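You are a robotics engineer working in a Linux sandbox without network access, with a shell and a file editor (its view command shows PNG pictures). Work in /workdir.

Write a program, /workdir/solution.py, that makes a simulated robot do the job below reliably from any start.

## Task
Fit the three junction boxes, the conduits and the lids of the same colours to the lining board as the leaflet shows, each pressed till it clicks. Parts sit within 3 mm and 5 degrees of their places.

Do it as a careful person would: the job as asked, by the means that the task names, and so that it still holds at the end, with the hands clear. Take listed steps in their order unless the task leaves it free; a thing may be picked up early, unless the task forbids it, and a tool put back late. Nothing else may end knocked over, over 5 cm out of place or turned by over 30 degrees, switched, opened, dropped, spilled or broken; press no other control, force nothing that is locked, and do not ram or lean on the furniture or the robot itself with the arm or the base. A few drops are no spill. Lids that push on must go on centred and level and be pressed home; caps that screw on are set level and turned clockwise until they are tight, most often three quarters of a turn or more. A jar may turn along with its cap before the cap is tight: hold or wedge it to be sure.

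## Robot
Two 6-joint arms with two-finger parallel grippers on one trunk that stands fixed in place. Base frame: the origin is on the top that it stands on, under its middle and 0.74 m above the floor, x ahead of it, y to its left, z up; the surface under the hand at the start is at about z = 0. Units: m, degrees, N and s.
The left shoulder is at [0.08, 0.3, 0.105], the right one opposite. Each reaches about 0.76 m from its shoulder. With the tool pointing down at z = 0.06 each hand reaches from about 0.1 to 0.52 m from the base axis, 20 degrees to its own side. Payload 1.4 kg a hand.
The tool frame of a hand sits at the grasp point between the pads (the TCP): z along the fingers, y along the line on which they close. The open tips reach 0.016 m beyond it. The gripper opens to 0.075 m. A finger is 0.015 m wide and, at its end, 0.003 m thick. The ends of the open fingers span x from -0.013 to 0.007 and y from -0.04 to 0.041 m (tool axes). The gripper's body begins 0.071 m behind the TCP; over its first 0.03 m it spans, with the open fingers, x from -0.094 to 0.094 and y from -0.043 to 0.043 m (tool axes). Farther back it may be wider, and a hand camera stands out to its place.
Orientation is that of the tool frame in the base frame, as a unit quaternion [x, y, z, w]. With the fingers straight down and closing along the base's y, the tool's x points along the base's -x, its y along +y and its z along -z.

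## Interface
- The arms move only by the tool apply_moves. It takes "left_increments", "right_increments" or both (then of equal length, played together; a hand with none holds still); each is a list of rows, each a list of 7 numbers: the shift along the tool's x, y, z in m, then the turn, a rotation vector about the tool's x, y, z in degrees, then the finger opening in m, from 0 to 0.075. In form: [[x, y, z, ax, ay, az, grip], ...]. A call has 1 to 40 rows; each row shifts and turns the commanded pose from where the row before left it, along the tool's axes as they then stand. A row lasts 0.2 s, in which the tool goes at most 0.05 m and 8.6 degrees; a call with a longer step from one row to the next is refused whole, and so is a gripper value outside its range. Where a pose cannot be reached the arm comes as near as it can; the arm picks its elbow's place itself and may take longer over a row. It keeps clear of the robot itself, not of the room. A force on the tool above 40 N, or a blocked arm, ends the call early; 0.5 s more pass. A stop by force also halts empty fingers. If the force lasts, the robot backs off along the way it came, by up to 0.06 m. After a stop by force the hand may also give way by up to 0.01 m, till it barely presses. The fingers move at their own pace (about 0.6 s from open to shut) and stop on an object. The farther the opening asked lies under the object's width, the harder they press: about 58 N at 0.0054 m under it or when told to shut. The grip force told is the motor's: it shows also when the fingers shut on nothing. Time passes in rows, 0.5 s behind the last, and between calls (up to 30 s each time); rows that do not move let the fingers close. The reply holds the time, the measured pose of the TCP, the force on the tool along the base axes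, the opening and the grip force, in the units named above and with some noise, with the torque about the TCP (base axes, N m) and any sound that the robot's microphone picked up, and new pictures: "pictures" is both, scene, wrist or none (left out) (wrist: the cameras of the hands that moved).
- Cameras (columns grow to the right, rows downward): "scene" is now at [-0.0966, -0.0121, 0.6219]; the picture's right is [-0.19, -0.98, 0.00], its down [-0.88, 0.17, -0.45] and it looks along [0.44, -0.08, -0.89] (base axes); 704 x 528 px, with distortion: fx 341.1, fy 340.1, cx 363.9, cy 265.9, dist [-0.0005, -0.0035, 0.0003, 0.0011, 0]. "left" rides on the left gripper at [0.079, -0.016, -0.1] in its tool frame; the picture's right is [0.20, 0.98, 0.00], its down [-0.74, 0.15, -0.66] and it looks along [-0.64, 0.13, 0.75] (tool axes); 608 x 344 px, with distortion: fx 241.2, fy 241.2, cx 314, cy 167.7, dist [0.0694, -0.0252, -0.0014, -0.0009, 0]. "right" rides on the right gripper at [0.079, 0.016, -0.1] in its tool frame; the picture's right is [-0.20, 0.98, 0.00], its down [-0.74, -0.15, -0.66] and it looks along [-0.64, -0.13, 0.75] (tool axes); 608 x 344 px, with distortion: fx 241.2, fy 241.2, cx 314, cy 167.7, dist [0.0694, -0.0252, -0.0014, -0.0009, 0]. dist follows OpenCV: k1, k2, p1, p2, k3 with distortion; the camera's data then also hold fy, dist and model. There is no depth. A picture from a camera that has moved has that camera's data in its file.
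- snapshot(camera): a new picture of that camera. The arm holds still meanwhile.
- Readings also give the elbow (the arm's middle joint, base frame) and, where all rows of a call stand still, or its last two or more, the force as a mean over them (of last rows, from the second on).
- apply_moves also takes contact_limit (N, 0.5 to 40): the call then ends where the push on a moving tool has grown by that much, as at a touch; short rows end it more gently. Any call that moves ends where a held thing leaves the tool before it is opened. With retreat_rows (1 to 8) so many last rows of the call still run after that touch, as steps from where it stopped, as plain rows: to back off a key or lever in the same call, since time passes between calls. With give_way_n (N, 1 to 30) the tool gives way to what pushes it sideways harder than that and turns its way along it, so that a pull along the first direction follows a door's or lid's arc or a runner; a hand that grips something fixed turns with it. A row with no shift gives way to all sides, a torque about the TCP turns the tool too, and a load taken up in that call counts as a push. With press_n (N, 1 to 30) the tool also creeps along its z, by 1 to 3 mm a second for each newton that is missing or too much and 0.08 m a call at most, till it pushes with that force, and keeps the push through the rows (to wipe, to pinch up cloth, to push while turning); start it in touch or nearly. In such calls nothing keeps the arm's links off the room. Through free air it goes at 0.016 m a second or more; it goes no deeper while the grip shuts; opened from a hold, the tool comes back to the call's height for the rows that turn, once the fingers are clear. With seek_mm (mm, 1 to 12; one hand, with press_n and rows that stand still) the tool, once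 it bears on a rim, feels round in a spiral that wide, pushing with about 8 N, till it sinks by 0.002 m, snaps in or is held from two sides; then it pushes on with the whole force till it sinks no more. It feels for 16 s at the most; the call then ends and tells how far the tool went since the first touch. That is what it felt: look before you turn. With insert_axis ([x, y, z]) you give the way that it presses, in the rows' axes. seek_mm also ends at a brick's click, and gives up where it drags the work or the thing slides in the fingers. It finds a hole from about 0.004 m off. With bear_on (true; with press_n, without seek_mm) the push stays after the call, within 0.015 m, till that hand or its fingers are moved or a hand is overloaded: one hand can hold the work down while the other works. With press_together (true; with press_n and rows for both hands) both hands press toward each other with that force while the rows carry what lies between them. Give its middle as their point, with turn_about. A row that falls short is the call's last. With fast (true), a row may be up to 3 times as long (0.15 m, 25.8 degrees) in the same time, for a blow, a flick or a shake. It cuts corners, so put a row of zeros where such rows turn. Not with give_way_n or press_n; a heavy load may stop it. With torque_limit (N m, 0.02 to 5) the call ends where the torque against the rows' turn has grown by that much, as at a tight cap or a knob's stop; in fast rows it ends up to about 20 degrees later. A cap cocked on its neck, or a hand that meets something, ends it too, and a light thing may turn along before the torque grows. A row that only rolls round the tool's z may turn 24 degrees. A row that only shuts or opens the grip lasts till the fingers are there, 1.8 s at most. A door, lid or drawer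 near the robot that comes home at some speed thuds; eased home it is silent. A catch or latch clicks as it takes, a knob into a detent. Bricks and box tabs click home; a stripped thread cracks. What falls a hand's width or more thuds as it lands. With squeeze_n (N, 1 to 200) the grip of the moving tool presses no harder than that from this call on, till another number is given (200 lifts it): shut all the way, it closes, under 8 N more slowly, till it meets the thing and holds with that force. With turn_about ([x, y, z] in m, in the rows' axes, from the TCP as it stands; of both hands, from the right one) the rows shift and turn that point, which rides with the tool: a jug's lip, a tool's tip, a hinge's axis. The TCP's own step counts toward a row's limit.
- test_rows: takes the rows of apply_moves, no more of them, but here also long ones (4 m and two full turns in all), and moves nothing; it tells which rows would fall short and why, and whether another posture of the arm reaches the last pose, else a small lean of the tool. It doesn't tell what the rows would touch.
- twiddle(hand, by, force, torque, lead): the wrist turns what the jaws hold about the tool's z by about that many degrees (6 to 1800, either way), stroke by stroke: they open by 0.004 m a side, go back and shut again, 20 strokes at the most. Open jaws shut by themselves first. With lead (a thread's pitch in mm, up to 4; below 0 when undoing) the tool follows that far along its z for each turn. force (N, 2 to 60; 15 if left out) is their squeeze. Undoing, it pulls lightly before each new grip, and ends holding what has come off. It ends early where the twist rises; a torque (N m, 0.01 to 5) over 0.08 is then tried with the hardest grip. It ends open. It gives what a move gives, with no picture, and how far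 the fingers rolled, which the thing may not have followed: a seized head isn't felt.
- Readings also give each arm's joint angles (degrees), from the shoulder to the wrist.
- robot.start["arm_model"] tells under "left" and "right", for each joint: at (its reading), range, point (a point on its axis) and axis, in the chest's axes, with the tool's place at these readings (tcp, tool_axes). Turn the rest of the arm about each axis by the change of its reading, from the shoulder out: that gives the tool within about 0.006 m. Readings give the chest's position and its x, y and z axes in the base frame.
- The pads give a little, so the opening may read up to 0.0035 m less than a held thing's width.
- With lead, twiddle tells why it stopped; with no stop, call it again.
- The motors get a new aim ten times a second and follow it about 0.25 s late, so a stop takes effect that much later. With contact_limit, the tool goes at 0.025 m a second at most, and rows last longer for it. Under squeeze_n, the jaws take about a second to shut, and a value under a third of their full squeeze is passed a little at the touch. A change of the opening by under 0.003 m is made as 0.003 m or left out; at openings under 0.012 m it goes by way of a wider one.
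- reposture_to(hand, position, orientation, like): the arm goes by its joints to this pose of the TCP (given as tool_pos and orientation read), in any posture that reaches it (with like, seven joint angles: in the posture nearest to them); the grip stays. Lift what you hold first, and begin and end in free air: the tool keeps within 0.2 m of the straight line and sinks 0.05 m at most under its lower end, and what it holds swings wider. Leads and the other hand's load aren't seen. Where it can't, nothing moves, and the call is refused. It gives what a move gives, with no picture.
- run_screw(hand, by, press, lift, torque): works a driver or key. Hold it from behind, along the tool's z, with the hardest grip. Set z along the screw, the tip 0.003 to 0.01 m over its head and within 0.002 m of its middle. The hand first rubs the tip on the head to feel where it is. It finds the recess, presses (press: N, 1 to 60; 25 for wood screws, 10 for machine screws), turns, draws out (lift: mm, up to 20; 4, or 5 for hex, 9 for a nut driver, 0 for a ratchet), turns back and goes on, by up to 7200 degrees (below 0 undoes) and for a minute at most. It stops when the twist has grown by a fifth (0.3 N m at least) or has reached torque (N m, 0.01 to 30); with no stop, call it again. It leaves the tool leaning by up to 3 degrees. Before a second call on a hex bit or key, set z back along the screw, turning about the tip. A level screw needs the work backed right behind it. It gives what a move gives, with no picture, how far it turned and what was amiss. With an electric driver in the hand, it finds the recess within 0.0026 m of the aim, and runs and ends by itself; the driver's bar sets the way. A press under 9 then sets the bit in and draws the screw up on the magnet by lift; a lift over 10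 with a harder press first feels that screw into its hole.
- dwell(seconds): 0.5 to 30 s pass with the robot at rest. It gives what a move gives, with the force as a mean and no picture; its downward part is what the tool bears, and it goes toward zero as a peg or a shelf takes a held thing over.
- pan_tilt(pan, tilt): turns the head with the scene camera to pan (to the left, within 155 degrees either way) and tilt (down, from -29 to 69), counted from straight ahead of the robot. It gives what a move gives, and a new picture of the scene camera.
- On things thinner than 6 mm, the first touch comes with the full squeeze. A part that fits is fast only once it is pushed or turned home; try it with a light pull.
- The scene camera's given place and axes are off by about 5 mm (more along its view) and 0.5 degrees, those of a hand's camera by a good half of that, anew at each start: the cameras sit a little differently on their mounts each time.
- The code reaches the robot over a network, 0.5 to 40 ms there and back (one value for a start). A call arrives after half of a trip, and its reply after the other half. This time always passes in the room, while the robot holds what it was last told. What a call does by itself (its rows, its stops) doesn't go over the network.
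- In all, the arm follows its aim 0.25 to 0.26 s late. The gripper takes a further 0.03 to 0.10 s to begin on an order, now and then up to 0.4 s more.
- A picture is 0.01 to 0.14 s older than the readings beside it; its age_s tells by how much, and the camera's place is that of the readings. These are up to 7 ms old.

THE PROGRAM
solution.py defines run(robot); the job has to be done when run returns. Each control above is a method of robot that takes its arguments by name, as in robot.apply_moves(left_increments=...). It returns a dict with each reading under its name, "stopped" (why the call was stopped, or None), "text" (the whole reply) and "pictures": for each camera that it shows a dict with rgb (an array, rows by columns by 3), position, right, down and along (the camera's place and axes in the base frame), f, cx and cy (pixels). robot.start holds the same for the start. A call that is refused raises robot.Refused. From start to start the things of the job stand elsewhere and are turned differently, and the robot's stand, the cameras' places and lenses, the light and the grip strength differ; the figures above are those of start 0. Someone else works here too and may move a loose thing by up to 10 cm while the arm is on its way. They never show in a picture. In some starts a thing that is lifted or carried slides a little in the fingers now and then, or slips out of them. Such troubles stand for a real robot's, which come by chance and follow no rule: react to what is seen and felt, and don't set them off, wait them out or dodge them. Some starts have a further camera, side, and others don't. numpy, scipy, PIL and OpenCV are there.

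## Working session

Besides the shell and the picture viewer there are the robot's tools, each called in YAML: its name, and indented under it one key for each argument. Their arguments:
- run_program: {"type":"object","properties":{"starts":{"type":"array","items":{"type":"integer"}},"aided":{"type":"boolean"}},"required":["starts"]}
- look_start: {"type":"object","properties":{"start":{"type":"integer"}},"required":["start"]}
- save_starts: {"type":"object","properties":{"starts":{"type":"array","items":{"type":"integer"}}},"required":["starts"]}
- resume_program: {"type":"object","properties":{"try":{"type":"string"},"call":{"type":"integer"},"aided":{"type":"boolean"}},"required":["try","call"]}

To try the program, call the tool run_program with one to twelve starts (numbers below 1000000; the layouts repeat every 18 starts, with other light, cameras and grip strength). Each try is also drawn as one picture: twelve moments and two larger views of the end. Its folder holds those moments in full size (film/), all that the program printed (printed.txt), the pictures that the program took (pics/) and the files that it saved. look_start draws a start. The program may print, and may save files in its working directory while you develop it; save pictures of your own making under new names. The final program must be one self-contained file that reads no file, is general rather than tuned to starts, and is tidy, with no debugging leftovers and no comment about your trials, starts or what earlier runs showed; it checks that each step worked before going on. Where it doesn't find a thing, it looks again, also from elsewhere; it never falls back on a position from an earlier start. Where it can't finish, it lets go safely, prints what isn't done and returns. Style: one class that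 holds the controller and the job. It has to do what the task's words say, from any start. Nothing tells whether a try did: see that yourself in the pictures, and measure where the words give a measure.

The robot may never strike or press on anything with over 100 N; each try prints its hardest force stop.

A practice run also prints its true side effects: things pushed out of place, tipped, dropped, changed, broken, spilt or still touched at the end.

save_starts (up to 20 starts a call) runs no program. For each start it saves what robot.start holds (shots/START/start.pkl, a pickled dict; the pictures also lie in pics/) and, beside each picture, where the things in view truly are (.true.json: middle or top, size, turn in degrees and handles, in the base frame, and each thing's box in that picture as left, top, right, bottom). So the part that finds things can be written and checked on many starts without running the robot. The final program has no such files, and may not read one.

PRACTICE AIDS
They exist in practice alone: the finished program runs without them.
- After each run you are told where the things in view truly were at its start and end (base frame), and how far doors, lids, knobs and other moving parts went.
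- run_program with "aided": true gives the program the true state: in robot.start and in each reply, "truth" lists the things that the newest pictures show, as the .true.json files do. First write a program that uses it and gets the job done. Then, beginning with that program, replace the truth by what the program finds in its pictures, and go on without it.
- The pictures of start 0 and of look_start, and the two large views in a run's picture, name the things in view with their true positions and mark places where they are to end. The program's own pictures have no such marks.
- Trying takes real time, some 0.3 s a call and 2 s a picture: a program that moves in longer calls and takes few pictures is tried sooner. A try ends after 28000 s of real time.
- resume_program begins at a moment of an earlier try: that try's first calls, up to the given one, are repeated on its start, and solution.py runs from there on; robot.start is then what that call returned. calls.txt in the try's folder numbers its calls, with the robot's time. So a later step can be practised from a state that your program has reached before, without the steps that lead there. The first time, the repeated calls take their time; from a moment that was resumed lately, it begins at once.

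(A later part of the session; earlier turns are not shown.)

```bash
cd /workdir; cat src/c_vision.py src/d_head.py
```

```text
# ---------------------------------------------------------------- pictures
# A scene is a list of (model, pose in the camera's frame); the thing sought comes first.


def prepare(shot, camera):
    """A picture with its lens data and, for each material, how much each pixel looks like it."""
    rgb = shot['rgb'].astype(np.float32)
    level = np.log(cv2.GaussianBlur(rgb, (0, 0), 0.8) + 6)
    level[..., 0] += 0.08 * ramp(rgb[..., 0], 244, 254) * (rgb[..., 1] < 200)
    red, blue, light = level[..., 0] - level[..., 1], level[..., 2] - level[..., 1], level.mean(2)
    exposed = (light > 3.5) & (light < 5.5)
    for radius in (0.25, 0.15, 0.08, 0.06):
        grey = exposed & (np.hypot(red, blue) < radius)
        if grey.any():
            red, blue = red - np.median(red[grey]), blue - np.median(blue[grey])
    looks = np.zeros((8,) + light.shape, np.float32)
    looks[ORANGE] = np.maximum(ramp(red, 0.32, 0.45), ramp(red + 0.6 * blue, 0.09, 0.17) * ramp(red, 0.12, 0.22))
    looks[ORANGE] *= ramp(-blue - 0.25 * red, 0, 0.06)
    looks[BLUE] = ramp(blue - red, 0.2, 0.45) * ramp(blue, 0.08, 0.2)
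    looks[GREEN] = ramp(-red, 0.12, 0.35) * ramp(-blue, 0.05, 0.2)
    looks[WOOD] = ramp(red - blue, 0.08, 0.25) * ramp(red, -0.1, 0) * ramp(-blue - 0.25 * red, -0.06, 0) * (1 - looks[ORANGE])
    looks[DARK] = 1.6 * ramp(-light, -5.1, -3.5)
    axes, _, back = np.linalg.svd(np.array([shot['right'], shot['down'], shot['along']]).T)
    given = shift(*shot['position'])
    given[:3, :3] = axes @ back
    lens = np.array([[shot['f'], 0, shot['cx']], [0, shot.get('fy', shot['f']), shot['cy']], [0, 0, 1.0]])
    return SimpleNamespace(camera=camera, given=given, lens=lens, distortion=np.array(shot.get('dist', [0.0] * 5), float),
                           size=np.array(light.shape[::-1]), looks=looks, light=light,
                           sharp=np.log(cv2.GaussianBlur(rgb, (0, 0), 0.6) + 20))


def project(picture, points):
    k1, k2, p1, p2, k3 = picture.distortion.tolist()
    depth = np.maximum(points[..., 2], 1e-3)
    x, y = points[..., 0] / depth, points[..., 1] / depth
    r = np.minimum(x * x + y * y, 3.0)
    gain = 1 + r * (k1 + r * (k2 + r * k3))
    x, y = x * gain + 2 * p1 * x * y + p2 * (r + 2 * x * x), y * gain + p1 * (r + 2 * y * y) + 2 * p2 * x * y
    return np.stack([x, y], -1) * picture.lens.diagonal()[:2] + picture.lens[:2, 2]


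def rays(picture, pixels):
    pixels = np.asarray(pixels, float).reshape(-1, 1, 2)
    flat = cv2.undistortPoints(pixels, picture.lens, picture.distortion).reshape(-1, 2)
    return np.c_[flat, np.ones(len(flat))]


def inside(picture, pixels, border=0):
    return ((pixels > border) & (pixels < picture.size - 1 - border)).all(-1)


def sample(image, pixels):
    return cv2.remap(image, pixels.astype(np.float32), None, cv2.INTER_LINEAR, borderMode=cv2.BORDER_REPLICATE)


def disc(width):
    return cv2.getStructuringElement(cv2.MORPH_ELLIPSE, (width, width))


def ridges(light, cell):
    """How much each cell of a plan view looks like a light strip no wider than a conduit."""
    return ramp(cv2.morphologyEx(light, cv2.MORPH_TOPHAT, disc(2 * round(0.015 / cell) + 1)), 0.03, 0.15)


def plan_view(pictures, height, cell, area=TABLE):
    """A grid over the table at this height, and a function that resamples one image a picture on it."""
    grid = np.stack(np.meshgrid(np.arange(*area[0], cell), np.arange(*area[1], cell), height, indexing='ij'), -1)[:, :, 0]
    pixels = [project(picture, move(inv(picture.pose), grid)) for picture in pictures]
    off_centre = np.array([abs(2 * at / picture.size - 1).max(-1) for picture, at in zip(pictures, pixels)])

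    def resample(images):
        layers = np.array([sample(image.astype(np.float32), at) for image, at in zip(images, pixels)])
        return np.take_along_axis(layers, off_centre.argmin(0)[None], 0)[0] * (off_centre.min(0) < 0.99)

    return grid, resample


def best_overlay(views, grid, patches, headings):
    """Score and pose at which weighted rectangles (view, weight, x0, x1, y0, y1) cover the most of plan views."""
    cell, best = 1000 * (grid[1, 0, 0] - grid[0, 0, 0]), (-np.inf, None)
    radius = int(np.hypot(*abs(np.array(patches)[:, 2:].reshape(-1, 2, 2)).max((0, 2))) / cell) + 1
    offsets = np.c_[np.mgrid[-radius:radius + 1, -radius:radius + 1].reshape(2, -1).T * cell, np.zeros((2 * radius + 1) ** 2)]
    for heading in headings:
        x, y, _ = move(rz(-heading), offsets).T.reshape(3, 2 * radius + 1, -1)
        kernels = np.zeros((len(views),) + x.shape, np.float32)
        for view, weight, x0, x1, y0, y1 in patches:
            kernels[view] += weight * ramp(np.minimum(x - x0, x1 - x), -cell / 2, cell / 2) * ramp(np.minimum(y - y0, y1 - y), -cell / 2, cell / 2)
        score = sum(cv2.filter2D(view, -1, kernel, borderType=cv2.BORDER_CONSTANT) for view, kernel in zip(views, kernels))
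        score /= np.maximum(kernels, 0).sum()
        if score.max() > best[0]:
            best = score.max(), shift(*grid.reshape(-1, 3)[score.argmax()]) @ rz(heading)
    return best


def cast(scene, directions):
    """Depth, material, surface normal and scene index of what each ray meets first."""
    count = len(directions)
    depth, material = np.full(count, 9.0), np.full(count, BACKGROUND)
    normal, which = np.zeros((count, 3)), np.full(count, -1)
    units = directions / norm(directions)[:, None]
    for index, (model, pose) in enumerate(scene):
        middle = move(pose, model.corners.mean(0))[0]
        near = np.flatnonzero(norm(np.cross(units, middle)) < norm(move(pose, model.corners) - middle).max())
        normals = model.planes[:, :3] @ pose[:3, :3].T
        slope = (directions[near] @ normals.T + 1e-12).astype(np.float32)
        reach = (normals @ pose[:3, 3] - model.planes[:, 3]).astype(np.float32) / slope
        entries = np.where(slope < 0, reach, np.float32(-9))
        enter = np.maximum.reduceat(entries, model.first, axis=1)
        leave = np.minimum.reduceat(np.where(slope > 0, reach, np.float32(9)), model.first, axis=1)
        enter[(enter >= leave) | (enter < 0.005)] = 9
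        hit = enter.min(1) < depth[near]
        solid, near = enter[hit].argmin(1), near[hit]
        face = np.where(model.owner == solid[:, None], entries[hit], -9).argmax(1)
        depth[near], material[near], normal[near], which[near] = enter[hit].min(1), model.materials[solid], normals[face], index
    return depth, material, normal, which


def render(picture, scene, cell=4):
    """Coarse images of the depth, the material and the scene index that the picture should show."""
    grid = np.mgrid[0:picture.size[0]:cell, 0:picture.size[1]:cell].T
    depth, material, _, which = cast(scene, rays(picture, grid + (cell - 1) / 2))
    return [cv2.resize(image.reshape(grid.shape[:2]).astype(np.float32), tuple(picture.size), interpolation=cv2.INTER_NEAREST)
            for image in (depth, material, which)]


def visible_edges(picture, scene, most=1500):
    """Points on the first model's edges that should show, with the materials on both sides of them."""
    model, pose = scene[0]
    points, eye = move(pose, model.points), inv(pose)[:3, 3] - model.points
    left, right = (eye * model.left).sum(1) > 0, (eye * model.right).sum(1) > 0
    rounded = (model.left * model.right).sum(1) > 0.9
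    pixels = project(picture, points)
    shown = np.flatnonzero(np.where(rounded, left != right, left | right) & inside(picture, pixels, 3)
                           & (norm(points[:, :2]) < 1.7 * points[:, 2]))
    if len(shown) < 10:
        return None
    shown = shown[np.linspace(0, len(shown) - 1, min(most, len(shown))).astype(int)]
    points, pixels = points[shown], pixels[shown]
    along = project(picture, points + 1e-4 * model.tangents[shown] @ pose[:3, :3].T) - pixels
    along /= norm(along)[:, None] + 1e-12
    across = along @ [[0, 1], [-1, 0]]
    probes = pixels + np.array([-1.6, -0.05, 0.05, 1.6])[:, None, None] * across
    depth, material, normal, which = (a.reshape(4, -1, *a.shape[1:]) for a in cast(scene, rays(picture, probes)))
    nearest = depth[1:3].min(0) - points[:, 2]
    keep = (nearest > -0.0015) & (nearest < 0.002) & (which[1:3] == 0).any(0)
    keep &= (material[1] != material[2]) | ((normal[1] * normal[2]).sum(1) < 0.8) | (abs(depth[1] - depth[2]) > 0.004)
    keep &= (material[0] == material[1]) & (material[2] == material[3]) & (material[1:3] != DARK).any(0)
    if keep.sum() < 10:
        return None
    return SimpleNamespace(points=model.points[shown[keep]], pixels=pixels[keep], along=along[keep], across=across[keep],
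                           behind=material[0, keep], ahead=material[3, keep])


def match_edges(picture, edges, reach):
    """For each edge point, how far across it the picture's best edge lies, and how good that is."""
    steps = np.arange(-reach - 2, reach + 2.01, 0.5)
    pixels = edges.pixels[:, None] + steps[:, None] * edges.across[:, None]
    profile = sum(sample(picture.sharp, pixels + k * edges.along[:, None]) for k in (-1.5, 0, 1.5)) / 3
    slope = norm(profile[:, 5:-3] - profile[:, 3:-5])
    looks, rows = np.array([sample(image, pixels) for image in picture.looks]), np.arange(len(pixels))
    behind, ahead = looks[edges.behind, rows], looks[edges.ahead, rows]
    change = (behind - ahead)[:, :-8] - (behind - ahead)[:, 8:]
    crease = np.where(edges.behind[:, None] <= WOOD, 0.5 * np.minimum(behind[:, :-8], behind[:, 8:]), 0.5)
    unmarked = (edges.behind == edges.ahead) | (np.minimum(edges.behind, edges.ahead) > DARK)
    quality = np.where(unmarked[:, None], crease, ramp(change, 0, 0.67)) * slope / (slope + 0.08) * ramp(slope, 0.015, 0.04)
    quality *= np.exp(-0.5 * (steps[4:-4] / reach) ** 2)
    quality = quality[:, 1:-1] * (slope[:, 1:-1] >= slope[:, :-2]) * (slope[:, 1:-1] > slope[:, 2:])
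    best = quality.argmax(1)
    before, at, after = (slope[rows, best + k] for k in range(3))
    refinement = 0.25 * np.clip((before - after) / np.minimum(before - 2 * at + after, -1e-6), -1, 1)
    return steps[best + 5] + refinement, quality[rows, best]


def contrast(picture, material, pixels, outward, width):
    """How well each pixel lies on the outline of a material; pale things show only as a step in brightness."""
    image, width = (picture.light, width / 3) if material == PALE else (picture.looks[material], width)
    image, reach = cv2.GaussianBlur(image, (0, 0), 0.6 * width), 0.7 * width * outward
    step = sample(image, pixels - reach) - sample(image, pixels + reach)
    return np.maximum(step, -0.5 * step) / (abs(step) + 0.12) if material == PALE else step


def align(picture, scene, doubt, count=1500):
    """Coarse pose of the first model: a random search for where its outline meets changes of material."""
    (model, prior), rng = scene[0], np.random.default_rng(0)
    steps = rng.multivariate_normal(np.zeros(6), doubt, 3 * count)
    best, weights = np.zeros(6), inv(doubt)
    uncovered = (render(picture, scene[1:])[1] != DARK).astype(np.float32)
    for number, width in enumerate((10, 7, 5, 3)):
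        edges = visible_edges(picture, [(model, prior @ twist(best))] + scene[1:] * (number > 0))
        if edges is None:
            break
        material = np.minimum(edges.behind, edges.ahead)
        odds = ((edges.behind != edges.ahead) | (material == PALE)) * np.array([3, 3, 3, 1, 0, 1, 0, 0])[material]
        if np.count_nonzero(odds) < 10:
            break
        chosen = rng.choice(len(odds), min(np.count_nonzero(odds), 250), replace=False, p=odds / odds.sum())
        outward = edges.across[chosen] * np.where(edges.behind == material, 1, -1)[chosen, None]
        steps[0] = best
        pixels = project(picture, move(prior @ twist(steps), edges.points[chosen]).astype(np.float32))
        support = np.zeros(pixels.shape[:2])
        for kind in set(material[chosen]):
            mine = material[chosen] == kind
            support[:, mine] = contrast(picture, kind, pixels[:, mine], outward[mine], width)
        score = (support * inside(picture, pixels) * sample(uncovered, pixels)).mean(1) - 0.002 * (steps @ weights * steps).sum(1)
        elite = steps[np.argsort(-score)[:count // 30]]
        best = elite[0]
        steps = rng.choice(elite, count) + rng.multivariate_normal(np.zeros(6), 0.3 * np.cov(elite.T) + 0.002 * doubt, count)
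    return prior @ twist(best)


def track(picture, scene, doubt, start=None, reaches=(6, 4, 2.5, 2)):
    """Fine pose of the first model by a robust fit of its edges, with its covariance and the share that fits."""
    (model, prior), weights = scene[0], inv(doubt)
    pose = prior if start is None else start
    for reach in reaches:
        edges = visible_edges(picture, [(model, pose)] + scene[1:])
        if edges is None:
            return SimpleNamespace(pose=prior, doubt=doubt, fit=0.0, count=0)
        offset, quality = match_edges(picture, edges, reach)
        goal = edges.pixels + offset[:, None] * edges.across
        for scale in (reach / 2, reach / 3.5, max(reach / 6, 0.5)):
            nudged = pose @ twist(np.r_[np.zeros((1, 6)), 1e-5 * np.eye(6)])
            misses = ((goal - project(picture, move(nudged, edges.points))) * edges.across).sum(-1)
            miss, slopes = misses[0], (misses[0] - misses[1:]) / 1e-5
            weighted = 0.45 * slopes * quality / (1 + (miss / scale) ** 2) ** 2
            information = weighted @ slopes.T + weights
            pose = pose @ twist(np.linalg.solve(information, weighted @ miss - weights @ between(prior, pose)))
    fit = np.mean((abs(miss) < 1) & (quality > 0.1))
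    return SimpleNamespace(pose=pose, doubt=inv(information), fit=fit, count=len(miss))


def overhang(picture, scene):
    """How far the first model, a tube, must slide for its nearest end in view to meet the first break in its even skin."""
    model, pose = scene[0]
    (half, radius, _), eye = model.corners.max(0), inv(pose)[:3, 3]
    slides = np.arange(-min(0.06, 0.8 * half), 0.04, 0.0005)
    facing = np.arctan2(eye[2], eye[1]) + np.radians(np.linspace(-50, 50, 9))
    for side in np.sign(eye[0]) * np.array([1, -1]):
        skin = move(pose, shift(side * (half + slides[:, None]), radius * np.cos(facing), radius * np.sin(facing))[..., :3, 3])
        pixels = project(picture, skin)
        cover = cast(scene[1:], (skin / skin[..., 2:]).reshape(-1, 3))[0].reshape(skin.shape[:2])
        shown = (inside(picture, pixels, 2) & (cover > skin[..., 2] - 0.004)).mean(1) > 0.7
        colours = sample(picture.sharp, pixels)
        change = np.median(norm(colours[4:] - colours[:-4]), axis=1) * shown[4:] * shown[:-4]
        if change.max() > 0.12:
            first = np.argmax(change > max(0.1, 0.3 * change.max()))
            return side * slides[2 + first + change[first:first + 8].argmax()]
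    return None


# ---------------------------------------------------------------- the job

WIDEST = 0.075
TUCKED = (-15, 85, 70, 0, 0)
PARKED, REARED = (136, 38, 50, 75, 0, 0), (126, -24, 70, 50, 0, 0)
FRICTION = np.array([0.2, 0.65, -0.7, 0.7, 0.5, 0.45])
STIFFNESS = np.array([80, 80, 80, 10, 10, 10])  # N m per radian
# The errors of a camera's place: joint offsets, then twists of the base, of the hand, and one that changes with posture.
ARM_ERROR = np.r_[0, 0.8, 0.4, 0, 0, 0, 0, 0, -0.002, 0, np.radians(-0.9), 0, np.zeros(12)]
ARM_DOUBT = np.diag(np.r_[np.square([1.5, 1.5, 1.5, 3.5, 2.5, 3.5]), spread((12, 6, 2.5), (0.3, 0.4, 0.1)).diagonal(),
                          spread(2, 1.5).diagonal(), spread(2, 0.4).diagonal()])
DOUBTS = {'left': ARM_DOUBT, 'right': ARM_DOUBT,
          'scene': np.diag(np.r_[np.zeros(12), spread((4, 4, 7), 0.5).diagonal(), spread(1, 0.25).diagonal()])}
ON_TABLE = spread((8, 8, 0.3), (0.1, 0.1, 8))
FIXED = spread(0.01, 0.001)


class Setback(Exception):
    """A step did not work as planned."""


class Fitter:
    """Finds the parts, carries them to the board, presses them home and checks them."""

    def __init__(self, robot):
        self.robot, self.reply = robot, robot.start
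        self.aim = {hand: self.reading(hand) for hand in SIDE}
        self.opening = dict.fromkeys(SIDE, WIDEST)
        self.mount = {hand: inv(self.aim[hand]) @ prepare(robot.start['pictures'][hand], hand).given for hand in SIDE}
        self.fingers = {hand: inv(self.mount[hand]) for hand in SIDE}
        self.error = {camera: ARM_ERROR * (camera in SIDE) for camera in DOUBTS}
        self.doubt = dict(DOUBTS)
        self.last_place = dict.fromkeys(self.error, np.eye(4))
        self.calibrated, self.parked, self.clicked = set(), set(), False
        self.board, self.rack, self.leaflet, self.stand = (
            SimpleNamespace(name=name, model=model(), pose=None, doubt=ON_TABLE, holder=None)
            for name, model in (('board', board_model), ('rack', rack_model), ('leaflet', leaflet_model), ('stand', stand_model)))
        self.stand.pose = np.eye(4)
        self.parts = make_parts()

    # ------------------------------------------------------------ where things are

    def reading(self, hand):
        turned = Rotation.from_quat(self.reply[hand + '_orientation']).as_rotvec()
        return twist(np.r_[self.reply[hand + '_tool_pos'], turned])

    def joints(self, hand):
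        return inverse(hand, self.reading(hand))

    def camera_pose(self, camera, given, error):
        """Where a camera that is read to be at `given` truly is, with these errors."""
        offset = twist(error[..., 12:18] + error[..., 18:])
        if camera not in SIDE:
            return given @ offset
        joints = inverse(camera, given @ inv(self.mount[camera]))
        return twist(error[..., 6:12]) @ forward(camera, joints + sag(joints) + error[..., :6]) @ offset @ inv(self.fingers[camera])

    def tool_offset(self, hand):
        return twist(self.error[hand][12:18] + self.error[hand][18:])

    def tool_pose(self, hand, joints=None):
        """The true pose of the tool at these joint readings."""
        joints, error = self.joints(hand) if joints is None else joints, self.error[hand]
        return twist(error[6:12]) @ forward(hand, joints + sag(joints) + error[:6]) @ self.tool_offset(hand)

    def joints_for(self, hand, tool):
        """The joint readings at which the tool truly has this pose."""
        error = self.error[hand]
        joints = inverse(hand, inv(twist(error[6:12])) @ tool @ inv(self.tool_offset(hand))) - error[:6]
        return joints - sag(joints)

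    def standing(self, without=None):
        """Everything whose place is known and that no hand holds."""
        return [thing for thing in (self.board, self.rack, self.leaflet, self.stand, *self.parts)
                if thing.pose is not None and thing.holder is None and thing is not without]

    def arms(self, pictures):
        """The links of the arms that did not take these pictures."""
        return [SimpleNamespace(model=model, pose=pose) for hand in SIDE if hand != pictures[0].camera
                for model, pose in zip(LINKS, links(hand, self.joints(hand)))]

    def load(self, hand):
        return next((part for part in self.parts if part.holder == hand), None)

    # ------------------------------------------------------------ looking

    def take_picture(self, camera):
        self.reply = self.robot.snapshot(camera=camera)
        picture = prepare(self.reply['pictures'][camera], camera)
        if camera in SIDE:
            picture.given = self.reading(camera) @ self.mount[camera]
        distance, angle = apart(self.last_place[camera], picture.given)
        kept = np.r_[np.ones(18), np.full(6, 0.98 * np.exp(-distance / 0.25 - angle / 60))]
        self.error[camera], self.doubt[camera] = self.error[camera] * kept, self.doubt[camera] * np.outer(kept, kept)
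        self.doubt[camera][18:, 18:] += (1 - kept[-1] ** 2) * DOUBTS[camera][18:, 18:]
        self.last_place[camera] = picture.given
        picture.pose = self.camera_pose(camera, picture.given, self.error[camera])
        return picture

    def scene(self, picture, without=None):
        """The models that may hide something in this picture."""
        scene, hand = [(thing.model, inv(picture.pose) @ thing.pose) for thing in self.standing(without)], picture.camera
        if hand in SIDE:
            tool, part = self.fingers[hand], self.load(hand)
            scene += [(finger_model(round(1000 * self.reply[hand + '_finger_gap'])), tool), (PALM, tool)]
            if part is not None and part is not without:
                scene.append((part.model, tool @ inv(part.grasp)))
        return scene

    def sight(self, picture, thing, guesses=np.eye(4)[None], least=0.4, by_end=False):
        """Fit a standing thing's model to a picture, and correct both its pose and the camera's by what is seen.

        False if it is not seen, or so far off that it must have been moved.
        """
        camera = picture.camera
        error, doubt = self.error[camera], self.doubt[camera]
        expected = inv(self.camera_pose(camera, picture.given, error + np.r_[np.zeros((1, 24)), 1e-5 * np.eye(24)])) @ thing.pose
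        slopes = between(expected[0], expected[1:]).T / 1e-5
        total, others = slopes @ doubt @ slopes.T + thing.doubt, self.scene(picture, thing)
        rough = align(picture, [(thing.model, expected[0])] + others, total + spread(4, 0.5))
        fits = [track(picture, [(thing.model, expected[0] @ guess)] + others, carried(total, inv(guess)), rough @ guess)
                for guess in guesses]
        best = int(np.argmax([found.fit + 0.03 * (found is fits[0]) for found in fits]))
        found, guess = fits[best], guesses[best]
        if found.fit < least or found.count < 40:
            return False
        if by_end:
            slide = overhang(picture, [(thing.model, found.pose)] + others)
            if slide is None:
                return False
            found.pose = found.pose @ shift(slide)
            guess = shift((inv(expected[0]) @ found.pose)[0, 3])
        miss = between(expected[0], found.pose @ inv(guess))
        if thing is not self.board and miss @ inv(total) @ miss > 16:
            return False
        gain, pose = doubt @ slopes.T @ inv(total), thing.pose
        for _ in range(3):
            miss = between(inv(self.camera_pose(camera, picture.given, error)) @ pose, found.pose @ inv(guess))
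            error, pose = error + gain @ miss, pose @ twist(thing.doubt @ inv(total) @ miss)
        self.error[camera], self.doubt[camera] = error, doubt - gain @ (total - carried(found.doubt, guess)) @ gain.T
        thing.pose, picture.pose = pose @ guess, self.camera_pose(camera, picture.given, error)
        return True

    def sight_fingers(self, picture):
        """Measure where the fingers are in their camera's view; the camera is least sure along that view."""
        hand = picture.camera
        model, nominal = finger_model(round(1000 * self.reply[hand + '_finger_gap'])), inv(self.mount[hand])
        scene, doubt = [(model, nominal), (PALM, nominal)], carried(spread((3, 3, 6), 0.3), self.mount[hand])
        offsets = product((-0.007, 0, 0.007), (-0.005, 0, 0.005), (-0.009, 0, 0.009))
        fits = [track(picture, scene, doubt, shift(*offset) @ nominal, (10, 6, 4, 2.5, 2)) for offset in offsets]
        found = max(fits, key=lambda found: found.fit)
        if found.fit > 0.55:
            self.fingers[hand] = found.pose
        return found.fit > 0.55

    def sight_load(self, picture, part):
        """Correct how a part sits in the hand: the pads centre and square it, but it can slide and swivel between them."""
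        tool, pads = self.fingers[picture.camera], part.taken @ shift(z=0.008)
        scene = [(part.model, tool @ inv(part.taken))] + self.scene(picture, part)
        nudges = [shift(x, 0, z) for x, z in product((0, -0.003, 0.003), repeat=2)]
        slips = [shift(0.005), shift(-0.005), shift(z=0.006), shift(z=0.012), *ry([-15, -7, 7, 15])]

        def merit(found):
            distance, angle = apart(part.taken, inv(found.pose) @ tool)
            return found.fit - min(0.08, 12 * distance + 0.015 * angle)

        def search(grasp, changes, slide, swivel, reach):
            doubt = carried(spread((slide, 0.4, slide), (0.3, swivel, 0.3)), pads) + spread(0, (0, 0, part.spin))
            starts = [tool @ change @ inv(grasp) for change in changes]
            return max((track(picture, scene, doubt, start, (reach, 6, 4, 2.5, 2)) for start in starts), key=merit)

        found = search(part.grasp, nudges, 2, 1.5, 6)
        while found.fit < 0.8:
            slipped = search(inv(found.pose) @ tool, slips, 5, 6, 10)
            if merit(slipped) < merit(found) + 0.04:
                break
            found = slipped
        if found.fit < 0.45:
            return False
        part.grasp = inv(found.pose) @ tool
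        distance, angle = apart(part.taken, part.grasp)
        if distance > 0.005 or angle > 4:
            part.taken = part.taken @ twist(between(part.taken, part.grasp) * (1, 0, 1, 0, 1, 0))
        return True
```

```bash
cd /workdir; cat src/e_survey.py src/f_motion.py
```

```text
    # ------------------------------------------------------------ finding things

    def survey(self):
        """Park both arms and find everything loose with the head camera; what it misses keeps its last known pose."""
        self.park()
        pictures = self.look_round()
        if self.board.pose is None:
            self.find_board(pictures)
        for picture in pictures:
            self.sight(picture, self.board)
        earlier = [(part, part.pose) for part in self.parts if part.pose is None or part.pose[2, 3] < BOARD_TOP - 0.005]
        for part, _ in earlier:
            part.pose = None
        self.find_leaflet(pictures)
        self.find_rack(pictures)
        self.find_parts(pictures)
        if self.missing():
            self.park(posture=REARED)
            self.find_parts(self.look_round())
        for part, pose in earlier:
            if part.pose is None:
                part.pose = pose

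    def search(self, part):
        """Look over the table for a part with the hands' cameras."""
        for hand, (radius, azimuth) in product(SIDE, ((0.5, 60), (0.5, 20), (0.5, -20), (0.3, -50))):
            self.take_up(hand)
            place = shift(0.06, 0.3 * SIDE[hand]) @ rz(azimuth * SIDE[hand]) @ shift(radius)
            self.travel(hand, self.viewpoint(hand, place[:3, 3]))
            self.find_parts([self.take_picture(hand)])
            if part.pose is not None:
                return
        raise Setback('it is not to be seen')

    def missing(self):
        return [part for part in self.parts if part.pose is None]

    def find_parts(self, pictures):
        for part in self.missing():
            if part.material in COLOURS:
                self.find_coloured(pictures, part)
        self.find_conduits(pictures, [part for part in self.missing() if part.kind == 'conduit'])

    def look_round(self):
        pictures = []
        for pan in (38, -38, 0):
            self.robot.pan_tilt(pan=pan, tilt=55)
            self.reply = self.robot.dwell(seconds=0.5)
            pictures.append(self.take_picture('scene'))
        return pictures

    @staticmethod
    def best_picture(pictures, pose):
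        """The picture that shows this pose nearest to its middle."""
        places = np.array([(inv(picture.pose) @ pose)[:3, 3] for picture in pictures])
        return pictures[np.argmax(places[:, 2] / norm(places))]

    def find_board(self, pictures):
        """The board is a wooden rectangle with three holes and a coloured label beside each."""
        grid, resample = plan_view(pictures, BOARD_TOP, 0.006)
        patches = [(WOOD, -1, -135, 135, -220, 220), (WOOD, 2, -115, 115, -200, 200)]
        for colour, (x, y) in HOLES.items():
            label = np.sign(y) * 173
            patches += [(WOOD, -3, x - 24, x + 24, y - 24, y + 24), (colour, 20, x - 20, x + 20, label - 6, label + 6)]
        views = [resample([picture.looks[material] for picture in pictures]) for material in range(WOOD + 1)]
        self.board.pose = best_overlay(views, grid, patches, range(0, 360, 5))[1]
        self.board.doubt = spread((12, 12, 0.01), (0.001, 0.001, 3))
        if not self.sight(pictures[-1], self.board):
            self.board.pose = None
            raise Setback('the board is not to be seen')
        self.board.doubt = FIXED

    def hidden(self, pictures, resample, things):
        """Plan view of where these things cover the table."""
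        return resample([render(picture, [(thing.model, inv(picture.pose) @ thing.pose) for thing in things], 2)[2] >= 0
                         for picture in pictures])

    def find_leaflet(self, pictures):
        """The leaflet is told by its drawings of the boxes, which lie at two heights."""
        views, patches = [], []
        for height, x, half, places in ((0.225, 29, 8, (21, -82, -182)), (0.177, 3, 12, (55, -45, -146))):
            grid, resample = plan_view(pictures, height, 0.004)
            for colour, y in zip(COLOURS, places):
                patches += [(len(views), weight, x - r, x + r, y - r, y + r) for weight, r in ((1.2, half), (-0.2, 2 * half))]
                views.append(resample([picture.looks[colour] for picture in pictures]))
        score, pose = best_overlay(views, grid, patches, range(-40, 41, 2))
        if score > 0.3:
            self.leaflet.pose = shift(z=-height) @ pose

    def find_rack(self, pictures):
        """The rack is the wood that is left over."""
        grid, resample = plan_view(pictures, 0.01, 0.004)
        free = 1 - self.hidden(pictures, resample, self.standing(self.rack))
        wood = resample([picture.looks[WOOD] for picture in pictures]) * free
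        tubes = ridges(resample([picture.light for picture in pictures]), 0.004) * (1 - wood) * free
        patches = [(0, 2, -42, 42, -88, 88), (0, -1, -60, 60, -105, 105), (1, 0.6, -42, 42, -88, 88)]
        score, pose = best_overlay([wood, tubes], grid, patches, range(-90, 90, 3))
        if score > 0.3:
            self.rack.pose, self.rack.doubt = shift(z=-0.01) @ pose, spread((4, 4, 0.1), (0.1, 0.1, 1.5))
            self.sight(self.best_picture(pictures, self.rack.pose), self.rack, least=0.3)

    def find_coloured(self, pictures, part):
        """Put a box or lid on the unclaimed blob of its colour that its outline covers best."""
        colour, cell, best = part.material, 0.002, 0
        grid, resample = plan_view(pictures, 0.0, cell)
        own = cv2.morphologyEx(resample([picture.looks[colour] for picture in pictures]), cv2.MORPH_CLOSE, disc(13))
        unclear = resample([np.maximum(picture.looks[:WOOD].sum(0), ramp(-picture.light, -3.6, -3.2)) for picture in pictures])
        claimed = [thing for thing in self.standing() if thing is self.leaflet or getattr(thing, 'material', None) == colour]
        evidence = (own - 1 + np.maximum(own, unclear)) * (1 - self.hidden(pictures, resample, claimed + self.arms(pictures)))
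        _, _, stats, centres = cv2.connectedComponentsWithStats((evidence > 0).astype(np.uint8))
        for column, row in centres[1:][stats[1:, cv2.CC_STAT_AREA] * cell ** 2 > 0.001].astype(int):
            spot = shift(*grid[row, column])
            eye = self.best_picture(pictures, spot).pose[:3, 3]
            window = np.s_[max(row - 60, 0):row + 60, max(column - 60, 0):column + 60]
            for pose in spot @ rz(np.arange(0, 90, 10)) @ shift(z=part.rest):
                corners = move(pose, part.model.corners)
                shadow = (eye + (corners - eye) * eye[2] / (eye[2] - corners[:, 2:]))[:, :2]
                middle, outline = shadow.mean(0), np.zeros((101, 101), np.float32)
                cv2.fillConvexPoly(outline, cv2.convexHull(((shadow - middle) / cell + 50.5)[:, ::-1].astype(np.int32)), 1)
                score = cv2.filter2D(evidence[window], -1, outline, borderType=cv2.BORDER_CONSTANT)
                if score.max() > max(best, 0.4 * outline.sum()):
                    offset = (grid[window].reshape(-1, 3)[score.argmax(), :2] - middle) * (1 - pose[2, 3] / eye[2])
                    best, part.pose = score.max(), shift(*offset) @ pose
        if best:
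            part.doubt = spread((3, 3, 0.3), (0.1, 0.1, 6))
            self.sight(self.best_picture(pictures, part.pose), part, part.guesses, 0.3)
            part.doubt = ON_TABLE

    def find_conduits(self, pictures, parts):
        """Conduits are grey ridges that are lighter than the table beside them; the longest is taken first."""
        height, cell = 0.016, 0.003
        grid, resample = plan_view(pictures, height, cell)
        light = resample([picture.light for picture in pictures])
        grey = 1 - resample([np.minimum(picture.looks[:WOOD + 1].sum(0), 1) for picture in pictures])
        on_rack = cv2.erode(self.hidden(pictures, resample, [thing for thing in self.standing() if thing is self.rack]), disc(5))
        covered = self.hidden(pictures, resample, self.standing(self.rack) + self.arms(pictures))
        evidence = (2 * np.maximum(ridges(light, cell), on_rack) * grey - 1) * (1 - covered)
        evidence[(light == 0) | (np.hypot(grid[..., 0], abs(grid[..., 1]) - 0.3) > 0.72)] = -1
        for part in sorted(parts, key=lambda part: -part.length):
            half = 500 * part.length
            patches = [(0, 1, -half, half, -4, 4), (1, -0.5, half + 5, half + 35, -4, 4), (1, -0.5, -half - 35, -half - 5, -4, 4)]
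            score, pose = best_overlay([evidence, np.maximum(evidence, 0)], grid, patches, range(0, 180, 3))
            if score > 0.15:
                local = move(inv(pose), grid)
                evidence[(abs(local[..., 0]) < part.length / 2 + 0.01) & (abs(local[..., 1]) < 0.012)] = -0.5
                part.pose = pose
                self.lay_down(part, self.best_picture(pictures, pose).pose[:3, 3], 0.005)

    def lay_down(self, part, eye, above):
        """Slide a conduit along the lines of sight till it rests on the table or the rack."""
        places = np.linspace(-0.5, 0.5, 41) * part.length
        seen = move(part.pose, np.outer(places, (1, 0, 0)))
        heights = np.full(len(places), part.rest)
        for _ in range(2):
            points = eye + (seen - eye) * ((heights + above - eye[2]) / (seen[:, 2] - eye[2]))[:, None]
            props = np.full(len(places), part.rest)
            if self.rack.pose is not None:
                x, y, _ = abs(move(inv(self.rack.pose), points)).T
                props += (y < 0.088) * (x < 0.04) * np.where(x > 0.024, 0.012, 0.003)
            slopes = np.linspace(-0.25, 0.25, 101)
            middles = (props - np.outer(slopes, places)).max(1)
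            best = np.argmin(middles + 1e-4 * abs(slopes))
            heights = middles[best] + slopes[best] * places
        along = points[-1] - points[0]
        part.pose = shift(*points[20, :2], heights[20]) @ rz(np.degrees(np.arctan2(along[1], along[0]))) @ ry(-np.degrees(slopes[best]))
        height, tilt = (4, 3) if props.max() > part.rest else (1, 1)
        part.doubt = spread((8, 6, height), (0.01, tilt, 0.6 / part.length))

    # ------------------------------------------------------------ moving

    def play(self, hand, poses, **options):
        """Lead an arm's aim through these poses; False if the robot stopped on the way."""
        rows, fell_short = [], False
        for pose in poses:
            step = between(self.aim[hand], pose)
            offset, turned = step[:3].round(4), np.degrees(step[3:]).round(1)
            self.aim[hand] = self.aim[hand] @ twist(np.r_[offset, np.radians(turned)])
            rows.append([*offset.tolist(), *turned.tolist(), self.opening[hand]])
        for first in range(0, len(rows), 40):
            self.reply = self.robot.apply_moves(**{hand + '_increments': rows[first:first + 40]}, pictures='none', **options)
            fell_short |= 'out of reach' in self.reply['text']
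            for sound in re.findall('snap|click|pop', self.reply.get('heard', '')):
                self.clicked = sound != 'pop'
            if self.reply['stopped']:
                break
        if fell_short or self.reply['stopped']:
            self.aim[hand] = self.reading(hand)
        return not self.reply['stopped']

    def follow(self, hand, waypoints, step=0.035, **options):
        """Turn the joints evenly from each waypoint to the next."""
        path, poses = np.array([inverse(hand, self.aim[hand]), *waypoints]), []
        if not (path[1:, 2] > STRETCHED).all():
            raise Setback('a pose is out of reach')
        for a, b in zip(path, path[1:]):
            fine = forward(hand, np.linspace(a, b, 21))
            distance, angle = apart(fine[:-1], fine[1:])
            count = int(20 * max(distance.max() / step, angle.max() / 8)) + 1
            poses += list(forward(hand, np.linspace(a, b, count + 1)[1:])) + [fine[-1]] * (count > 1)
        return self.play(hand, poses, **options)

    def glide(self, hand, *tools, step=0.01, **options):
        """Move the tool straight from pose to pose, leading each joint by as much as its friction holds it back."""
        stops, waypoints = [self.tool_pose(hand), *tools], []
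        for a, b in zip(stops, stops[1:]):
            count = int(apart(a, b)[0] / step) + 1
            path = self.joints_for(hand, a @ twist(np.linspace(0, 1, count + 1)[:, None] * between(a, b)))
            waypoints += list(path[1:] + abs(FRICTION) * np.tanh((path[1:] - path[0]) / 0.15))
        return self.follow(hand, waypoints, **options)

    def reach(self, hand, tool):
        """Glide to a pose and make up for what the arm trails behind; False if something holds it back."""
        self.glide(hand, tool)
        for _ in range(2):
            if 0.003 < apart(self.tool_pose(hand), tool)[0] < 0.02 and self.reply[hand + '_force'][2] < 12:
                self.follow(hand, [inverse(hand, self.aim[hand]) + self.joints_for(hand, tool) - self.joints(hand)] * 3)
        return apart(self.tool_pose(hand), tool)[0] < 0.006

    def settle(self, hand, tool):
        """Bring the tool exactly to a nearby pose in free air: a fading shake frees the joints from their friction."""
        goal = self.joints_for(hand, tool)
        fade = np.linspace(2, 0, 11) * (-1) ** np.arange(11)
        for _ in range(3):
            if not self.follow(hand, [goal, *(goal + np.outer(fade, FRICTION))]):
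                raise Setback('the arm was stopped')
            self.aim[hand] = self.reading(hand)
            distance, angle = apart(self.tool_pose(hand), tool)
            if distance < 0.0012 and angle < 0.4:
                return

    def pushing(self, hand, joints, grasp, force):
        """The aim at which the soft joints, held at these angles, push a grasped part straight down."""
        nudged = joints[..., None, :] + np.degrees(1e-4) * np.eye(7, 6, -1)
        heights = (self.tool_pose(hand, nudged) @ inv(grasp)[..., None, :, :])[..., 2, 3]
        return joints - np.degrees(force * (heights[..., 1:] - heights[..., :1]) / 1e-4 / STIFFNESS)

    def bear_down(self, part, poses, force, shake):
        """Push a held part down along these poses; a shake overcomes the joints' friction."""
        path = self.pushing(part.holder, self.joints_for(part.holder, poses @ part.grasp), part.grasp, force)
        return self.follow(part.holder, np.clip(path + np.outer(shake * (-1) ** np.arange(len(path)), FRICTION), LOWEST, HIGHEST))

    def set_fingers(self, hand, opening):
        self.opening[hand] = float(np.clip(opening, 0, WIDEST))
        self.play(hand, [self.aim[hand]] * 3)

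    def room(self, hand, joints, gap, things, load=None, most=0.03):
        """How far the arm, the hand and its load stay from these things, for each row of joint angles."""
        spheres, tools = hand_spheres(hand, gap), self.tool_pose(hand, joints)
        room = np.minimum(clearance(things, move(tools, spheres[:, :3]), spheres[:, 3], most), fold_room(hand, joints))
        room = np.minimum(room, clearance(things, arm_spheres(hand, joints + self.error[hand][:6]), 0.045, most))
        if load is not None:
            points = move(tools @ inv(load.grasp), load.model.points[::len(load.model.points) // 120])
            room = np.minimum(room, np.minimum(clearance(things, points, 0, most), off_upper_arm(hand, joints, points).min(-1) - 0.045))
        return room

    def travel(self, hand, goal):
        """Go to these joint angles by the lowest of some arches that keeps clear of everything."""
        if np.isnan(goal).any():
            raise Setback('a pose is out of reach')
        if hand in self.parked:
            self.parked.remove(hand)
            self.follow(hand, [np.r_[REARED[0] * SIDE[hand], TUCKED], np.r_[goal[0], TUCKED]])
        start, choices = self.joints(hand), []
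        arches = sorted(product((0, 0.025, 0.05, 0.08, 0.12, 0.17), repeat=2), key=lambda arch: sum(arch) + max(arch))
        routes = [[raised(hand, start, a)] * (a > 0) + [raised(hand, goal, b)] * (b > 0) + [goal] for a, b in arches]
        tucked = [np.r_[end[0], TUCKED[:4], end[5]] for end in (start, goal)]
        routes += [[raised(hand, start, a), *tucked, raised(hand, goal, a), goal] for a in (0.05, 0)]
        for route in routes:
            path = np.vstack([np.linspace(a, b, int(abs(b - a).max() / 3) + 3) for a, b in zip([start] + route, route)])
            room = self.room(hand, path, self.reply[hand + '_finger_gap'], self.standing(), self.load(hand))
            gone = np.r_[0, np.cumsum(norm(np.diff(forward(hand, path)[:, :3, 3], axis=0)))]
            needed = np.minimum(0.028, np.minimum(room[0] + 0.3 * gone, room[-1] + 0.3 * (gone[-1] - gone)) - 0.003)
            choices.append(((needed - room).max(), route))
            if choices[-1][0] <= 0:
                break
        if not self.follow(hand, min(choices, key=lambda choice: choice[0])[1]):
            raise Setback('the arm was stopped')

    def park(self, hands=tuple(SIDE), posture=PARKED):
        """Fold arms away to the rear, where they hide little and are in nobody's way."""
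        for hand in hands:
            goal = np.r_[posture[0] * SIDE[hand], posture[1:]]
            if hand not in self.parked:
                self.travel(hand, np.r_[self.joints(hand)[0], TUCKED])
                self.follow(hand, [np.r_[goal[0], TUCKED]])
                self.parked.add(hand)
            if abs(self.joints(hand) - goal).max() > 15:
                self.follow(hand, [goal])

    def viewpoint(self, hand, point, roll=0.0):
        """Joint angles from which a hand's camera sees this point from well above everything."""
        base = shift(0.06, 0.3 * SIDE[hand])
        x, y = point[:2] - base[:2, 3]
        radii = np.clip(np.hypot(x, y) - 0.12, 0.2, 0.42) - np.arange(0, 0.2, 0.02)
        tools = base @ rz(np.degrees(np.arctan2(y, x))) @ shift(radii[:, None], 0, 0.17) @ ry(-np.arange(0, 41, 4)) @ rz(roll) @ DOWN
        joints = self.joints_for(hand, tools).reshape(-1, 6)
        joints = joints[slack(joints) > 4]
        return joints[np.argmax(self.room(hand, joints, WIDEST, self.standing(), most=0.05).round(3))]

    def vantage(self, hand, part, tool):
        """Joint angles near a grasp from which the camera looks steeply down on the part, or on one end of a long one."""
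        slides = np.linspace(-1, 1, 15) * (0.6 * part.length + 0.06) if part.length else 0
        slide, lift, lean, roll = (axis.ravel() for axis in np.meshgrid(
            slides, part.hover + np.array([0.015, 0.04, 0.07]), np.arange(-30, 31, 10), (0, -40, 40, -80, 80)))
        tools = shift(z=lift) @ part.pose @ shift(slide) @ inv(part.pose) @ tool @ ry(lean) @ rz(roll)
        joints = self.joints_for(hand, tools)
        able = slack(joints) > 1
        if not able.any():
            raise Setback('it is out of reach')
        joints, cameras = joints[able], tools[able] @ inv(self.fingers[hand])
        places = np.outer((-1, 1), (part.length / 2, max(part.length / 2 - 0.05, 0)))
        marks = move(part.pose, part.model.corners.mean(0) + np.outer(places, (1, 0, 0)))
        seen, sight_lines = move(inv(cameras), marks), cameras[:, None, :3, 3] - marks
        x, y = seen[..., 0] / seen[..., 2], seen[..., 1] / seen[..., 2]
        along = marks[:, None] + np.linspace(0.08, 0.7, 8)[:, None] * sight_lines[:, :, None]
        hidden = ramp(-clearance(self.standing(part), along, 0), -0.006, 0)
        cost = 3 * (ramp(abs(x), 0.7, 1.1) + ramp(abs(y + 0.35), 0.15, 0.35) + hidden) + norm(sight_lines[..., :2]) / sight_lines[..., 2]
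        cost = (cost[:, ::2] + 3 * ramp(abs(y[:, 1::2]), 0.6, 0.75)).min(1) + norm(joints - self.joints_for(hand, tool)) / 100
        cost += 20 * ramp(-self.room(hand, joints, WIDEST, self.standing()), -0.015, 0)
        return joints[cost.argmin()]

    def take_up(self, hand):
        """Make this the working arm; the first time, learn its errors from some views of the board."""
        self.park([other for other in SIDE if other != hand])
        if hand in self.calibrated:
            return
        seen, fingers_seen = 0, False
        for y, roll in ((0, 0), (-0.12, 35), (0.12, -35), (0, 20), (0.12, 0), (-0.12, 0)):
            self.travel(hand, self.viewpoint(hand, move(self.board.pose, np.array([0, y, 0]))[0], roll))
            picture = self.take_picture(hand)
            fingers_seen = fingers_seen or self.sight_fingers(picture)
            seen += self.sight(picture, self.board)
            if seen == 3:
                self.calibrated.add(hand)
                return
        raise Setback("the hand's camera does not find the board")
```

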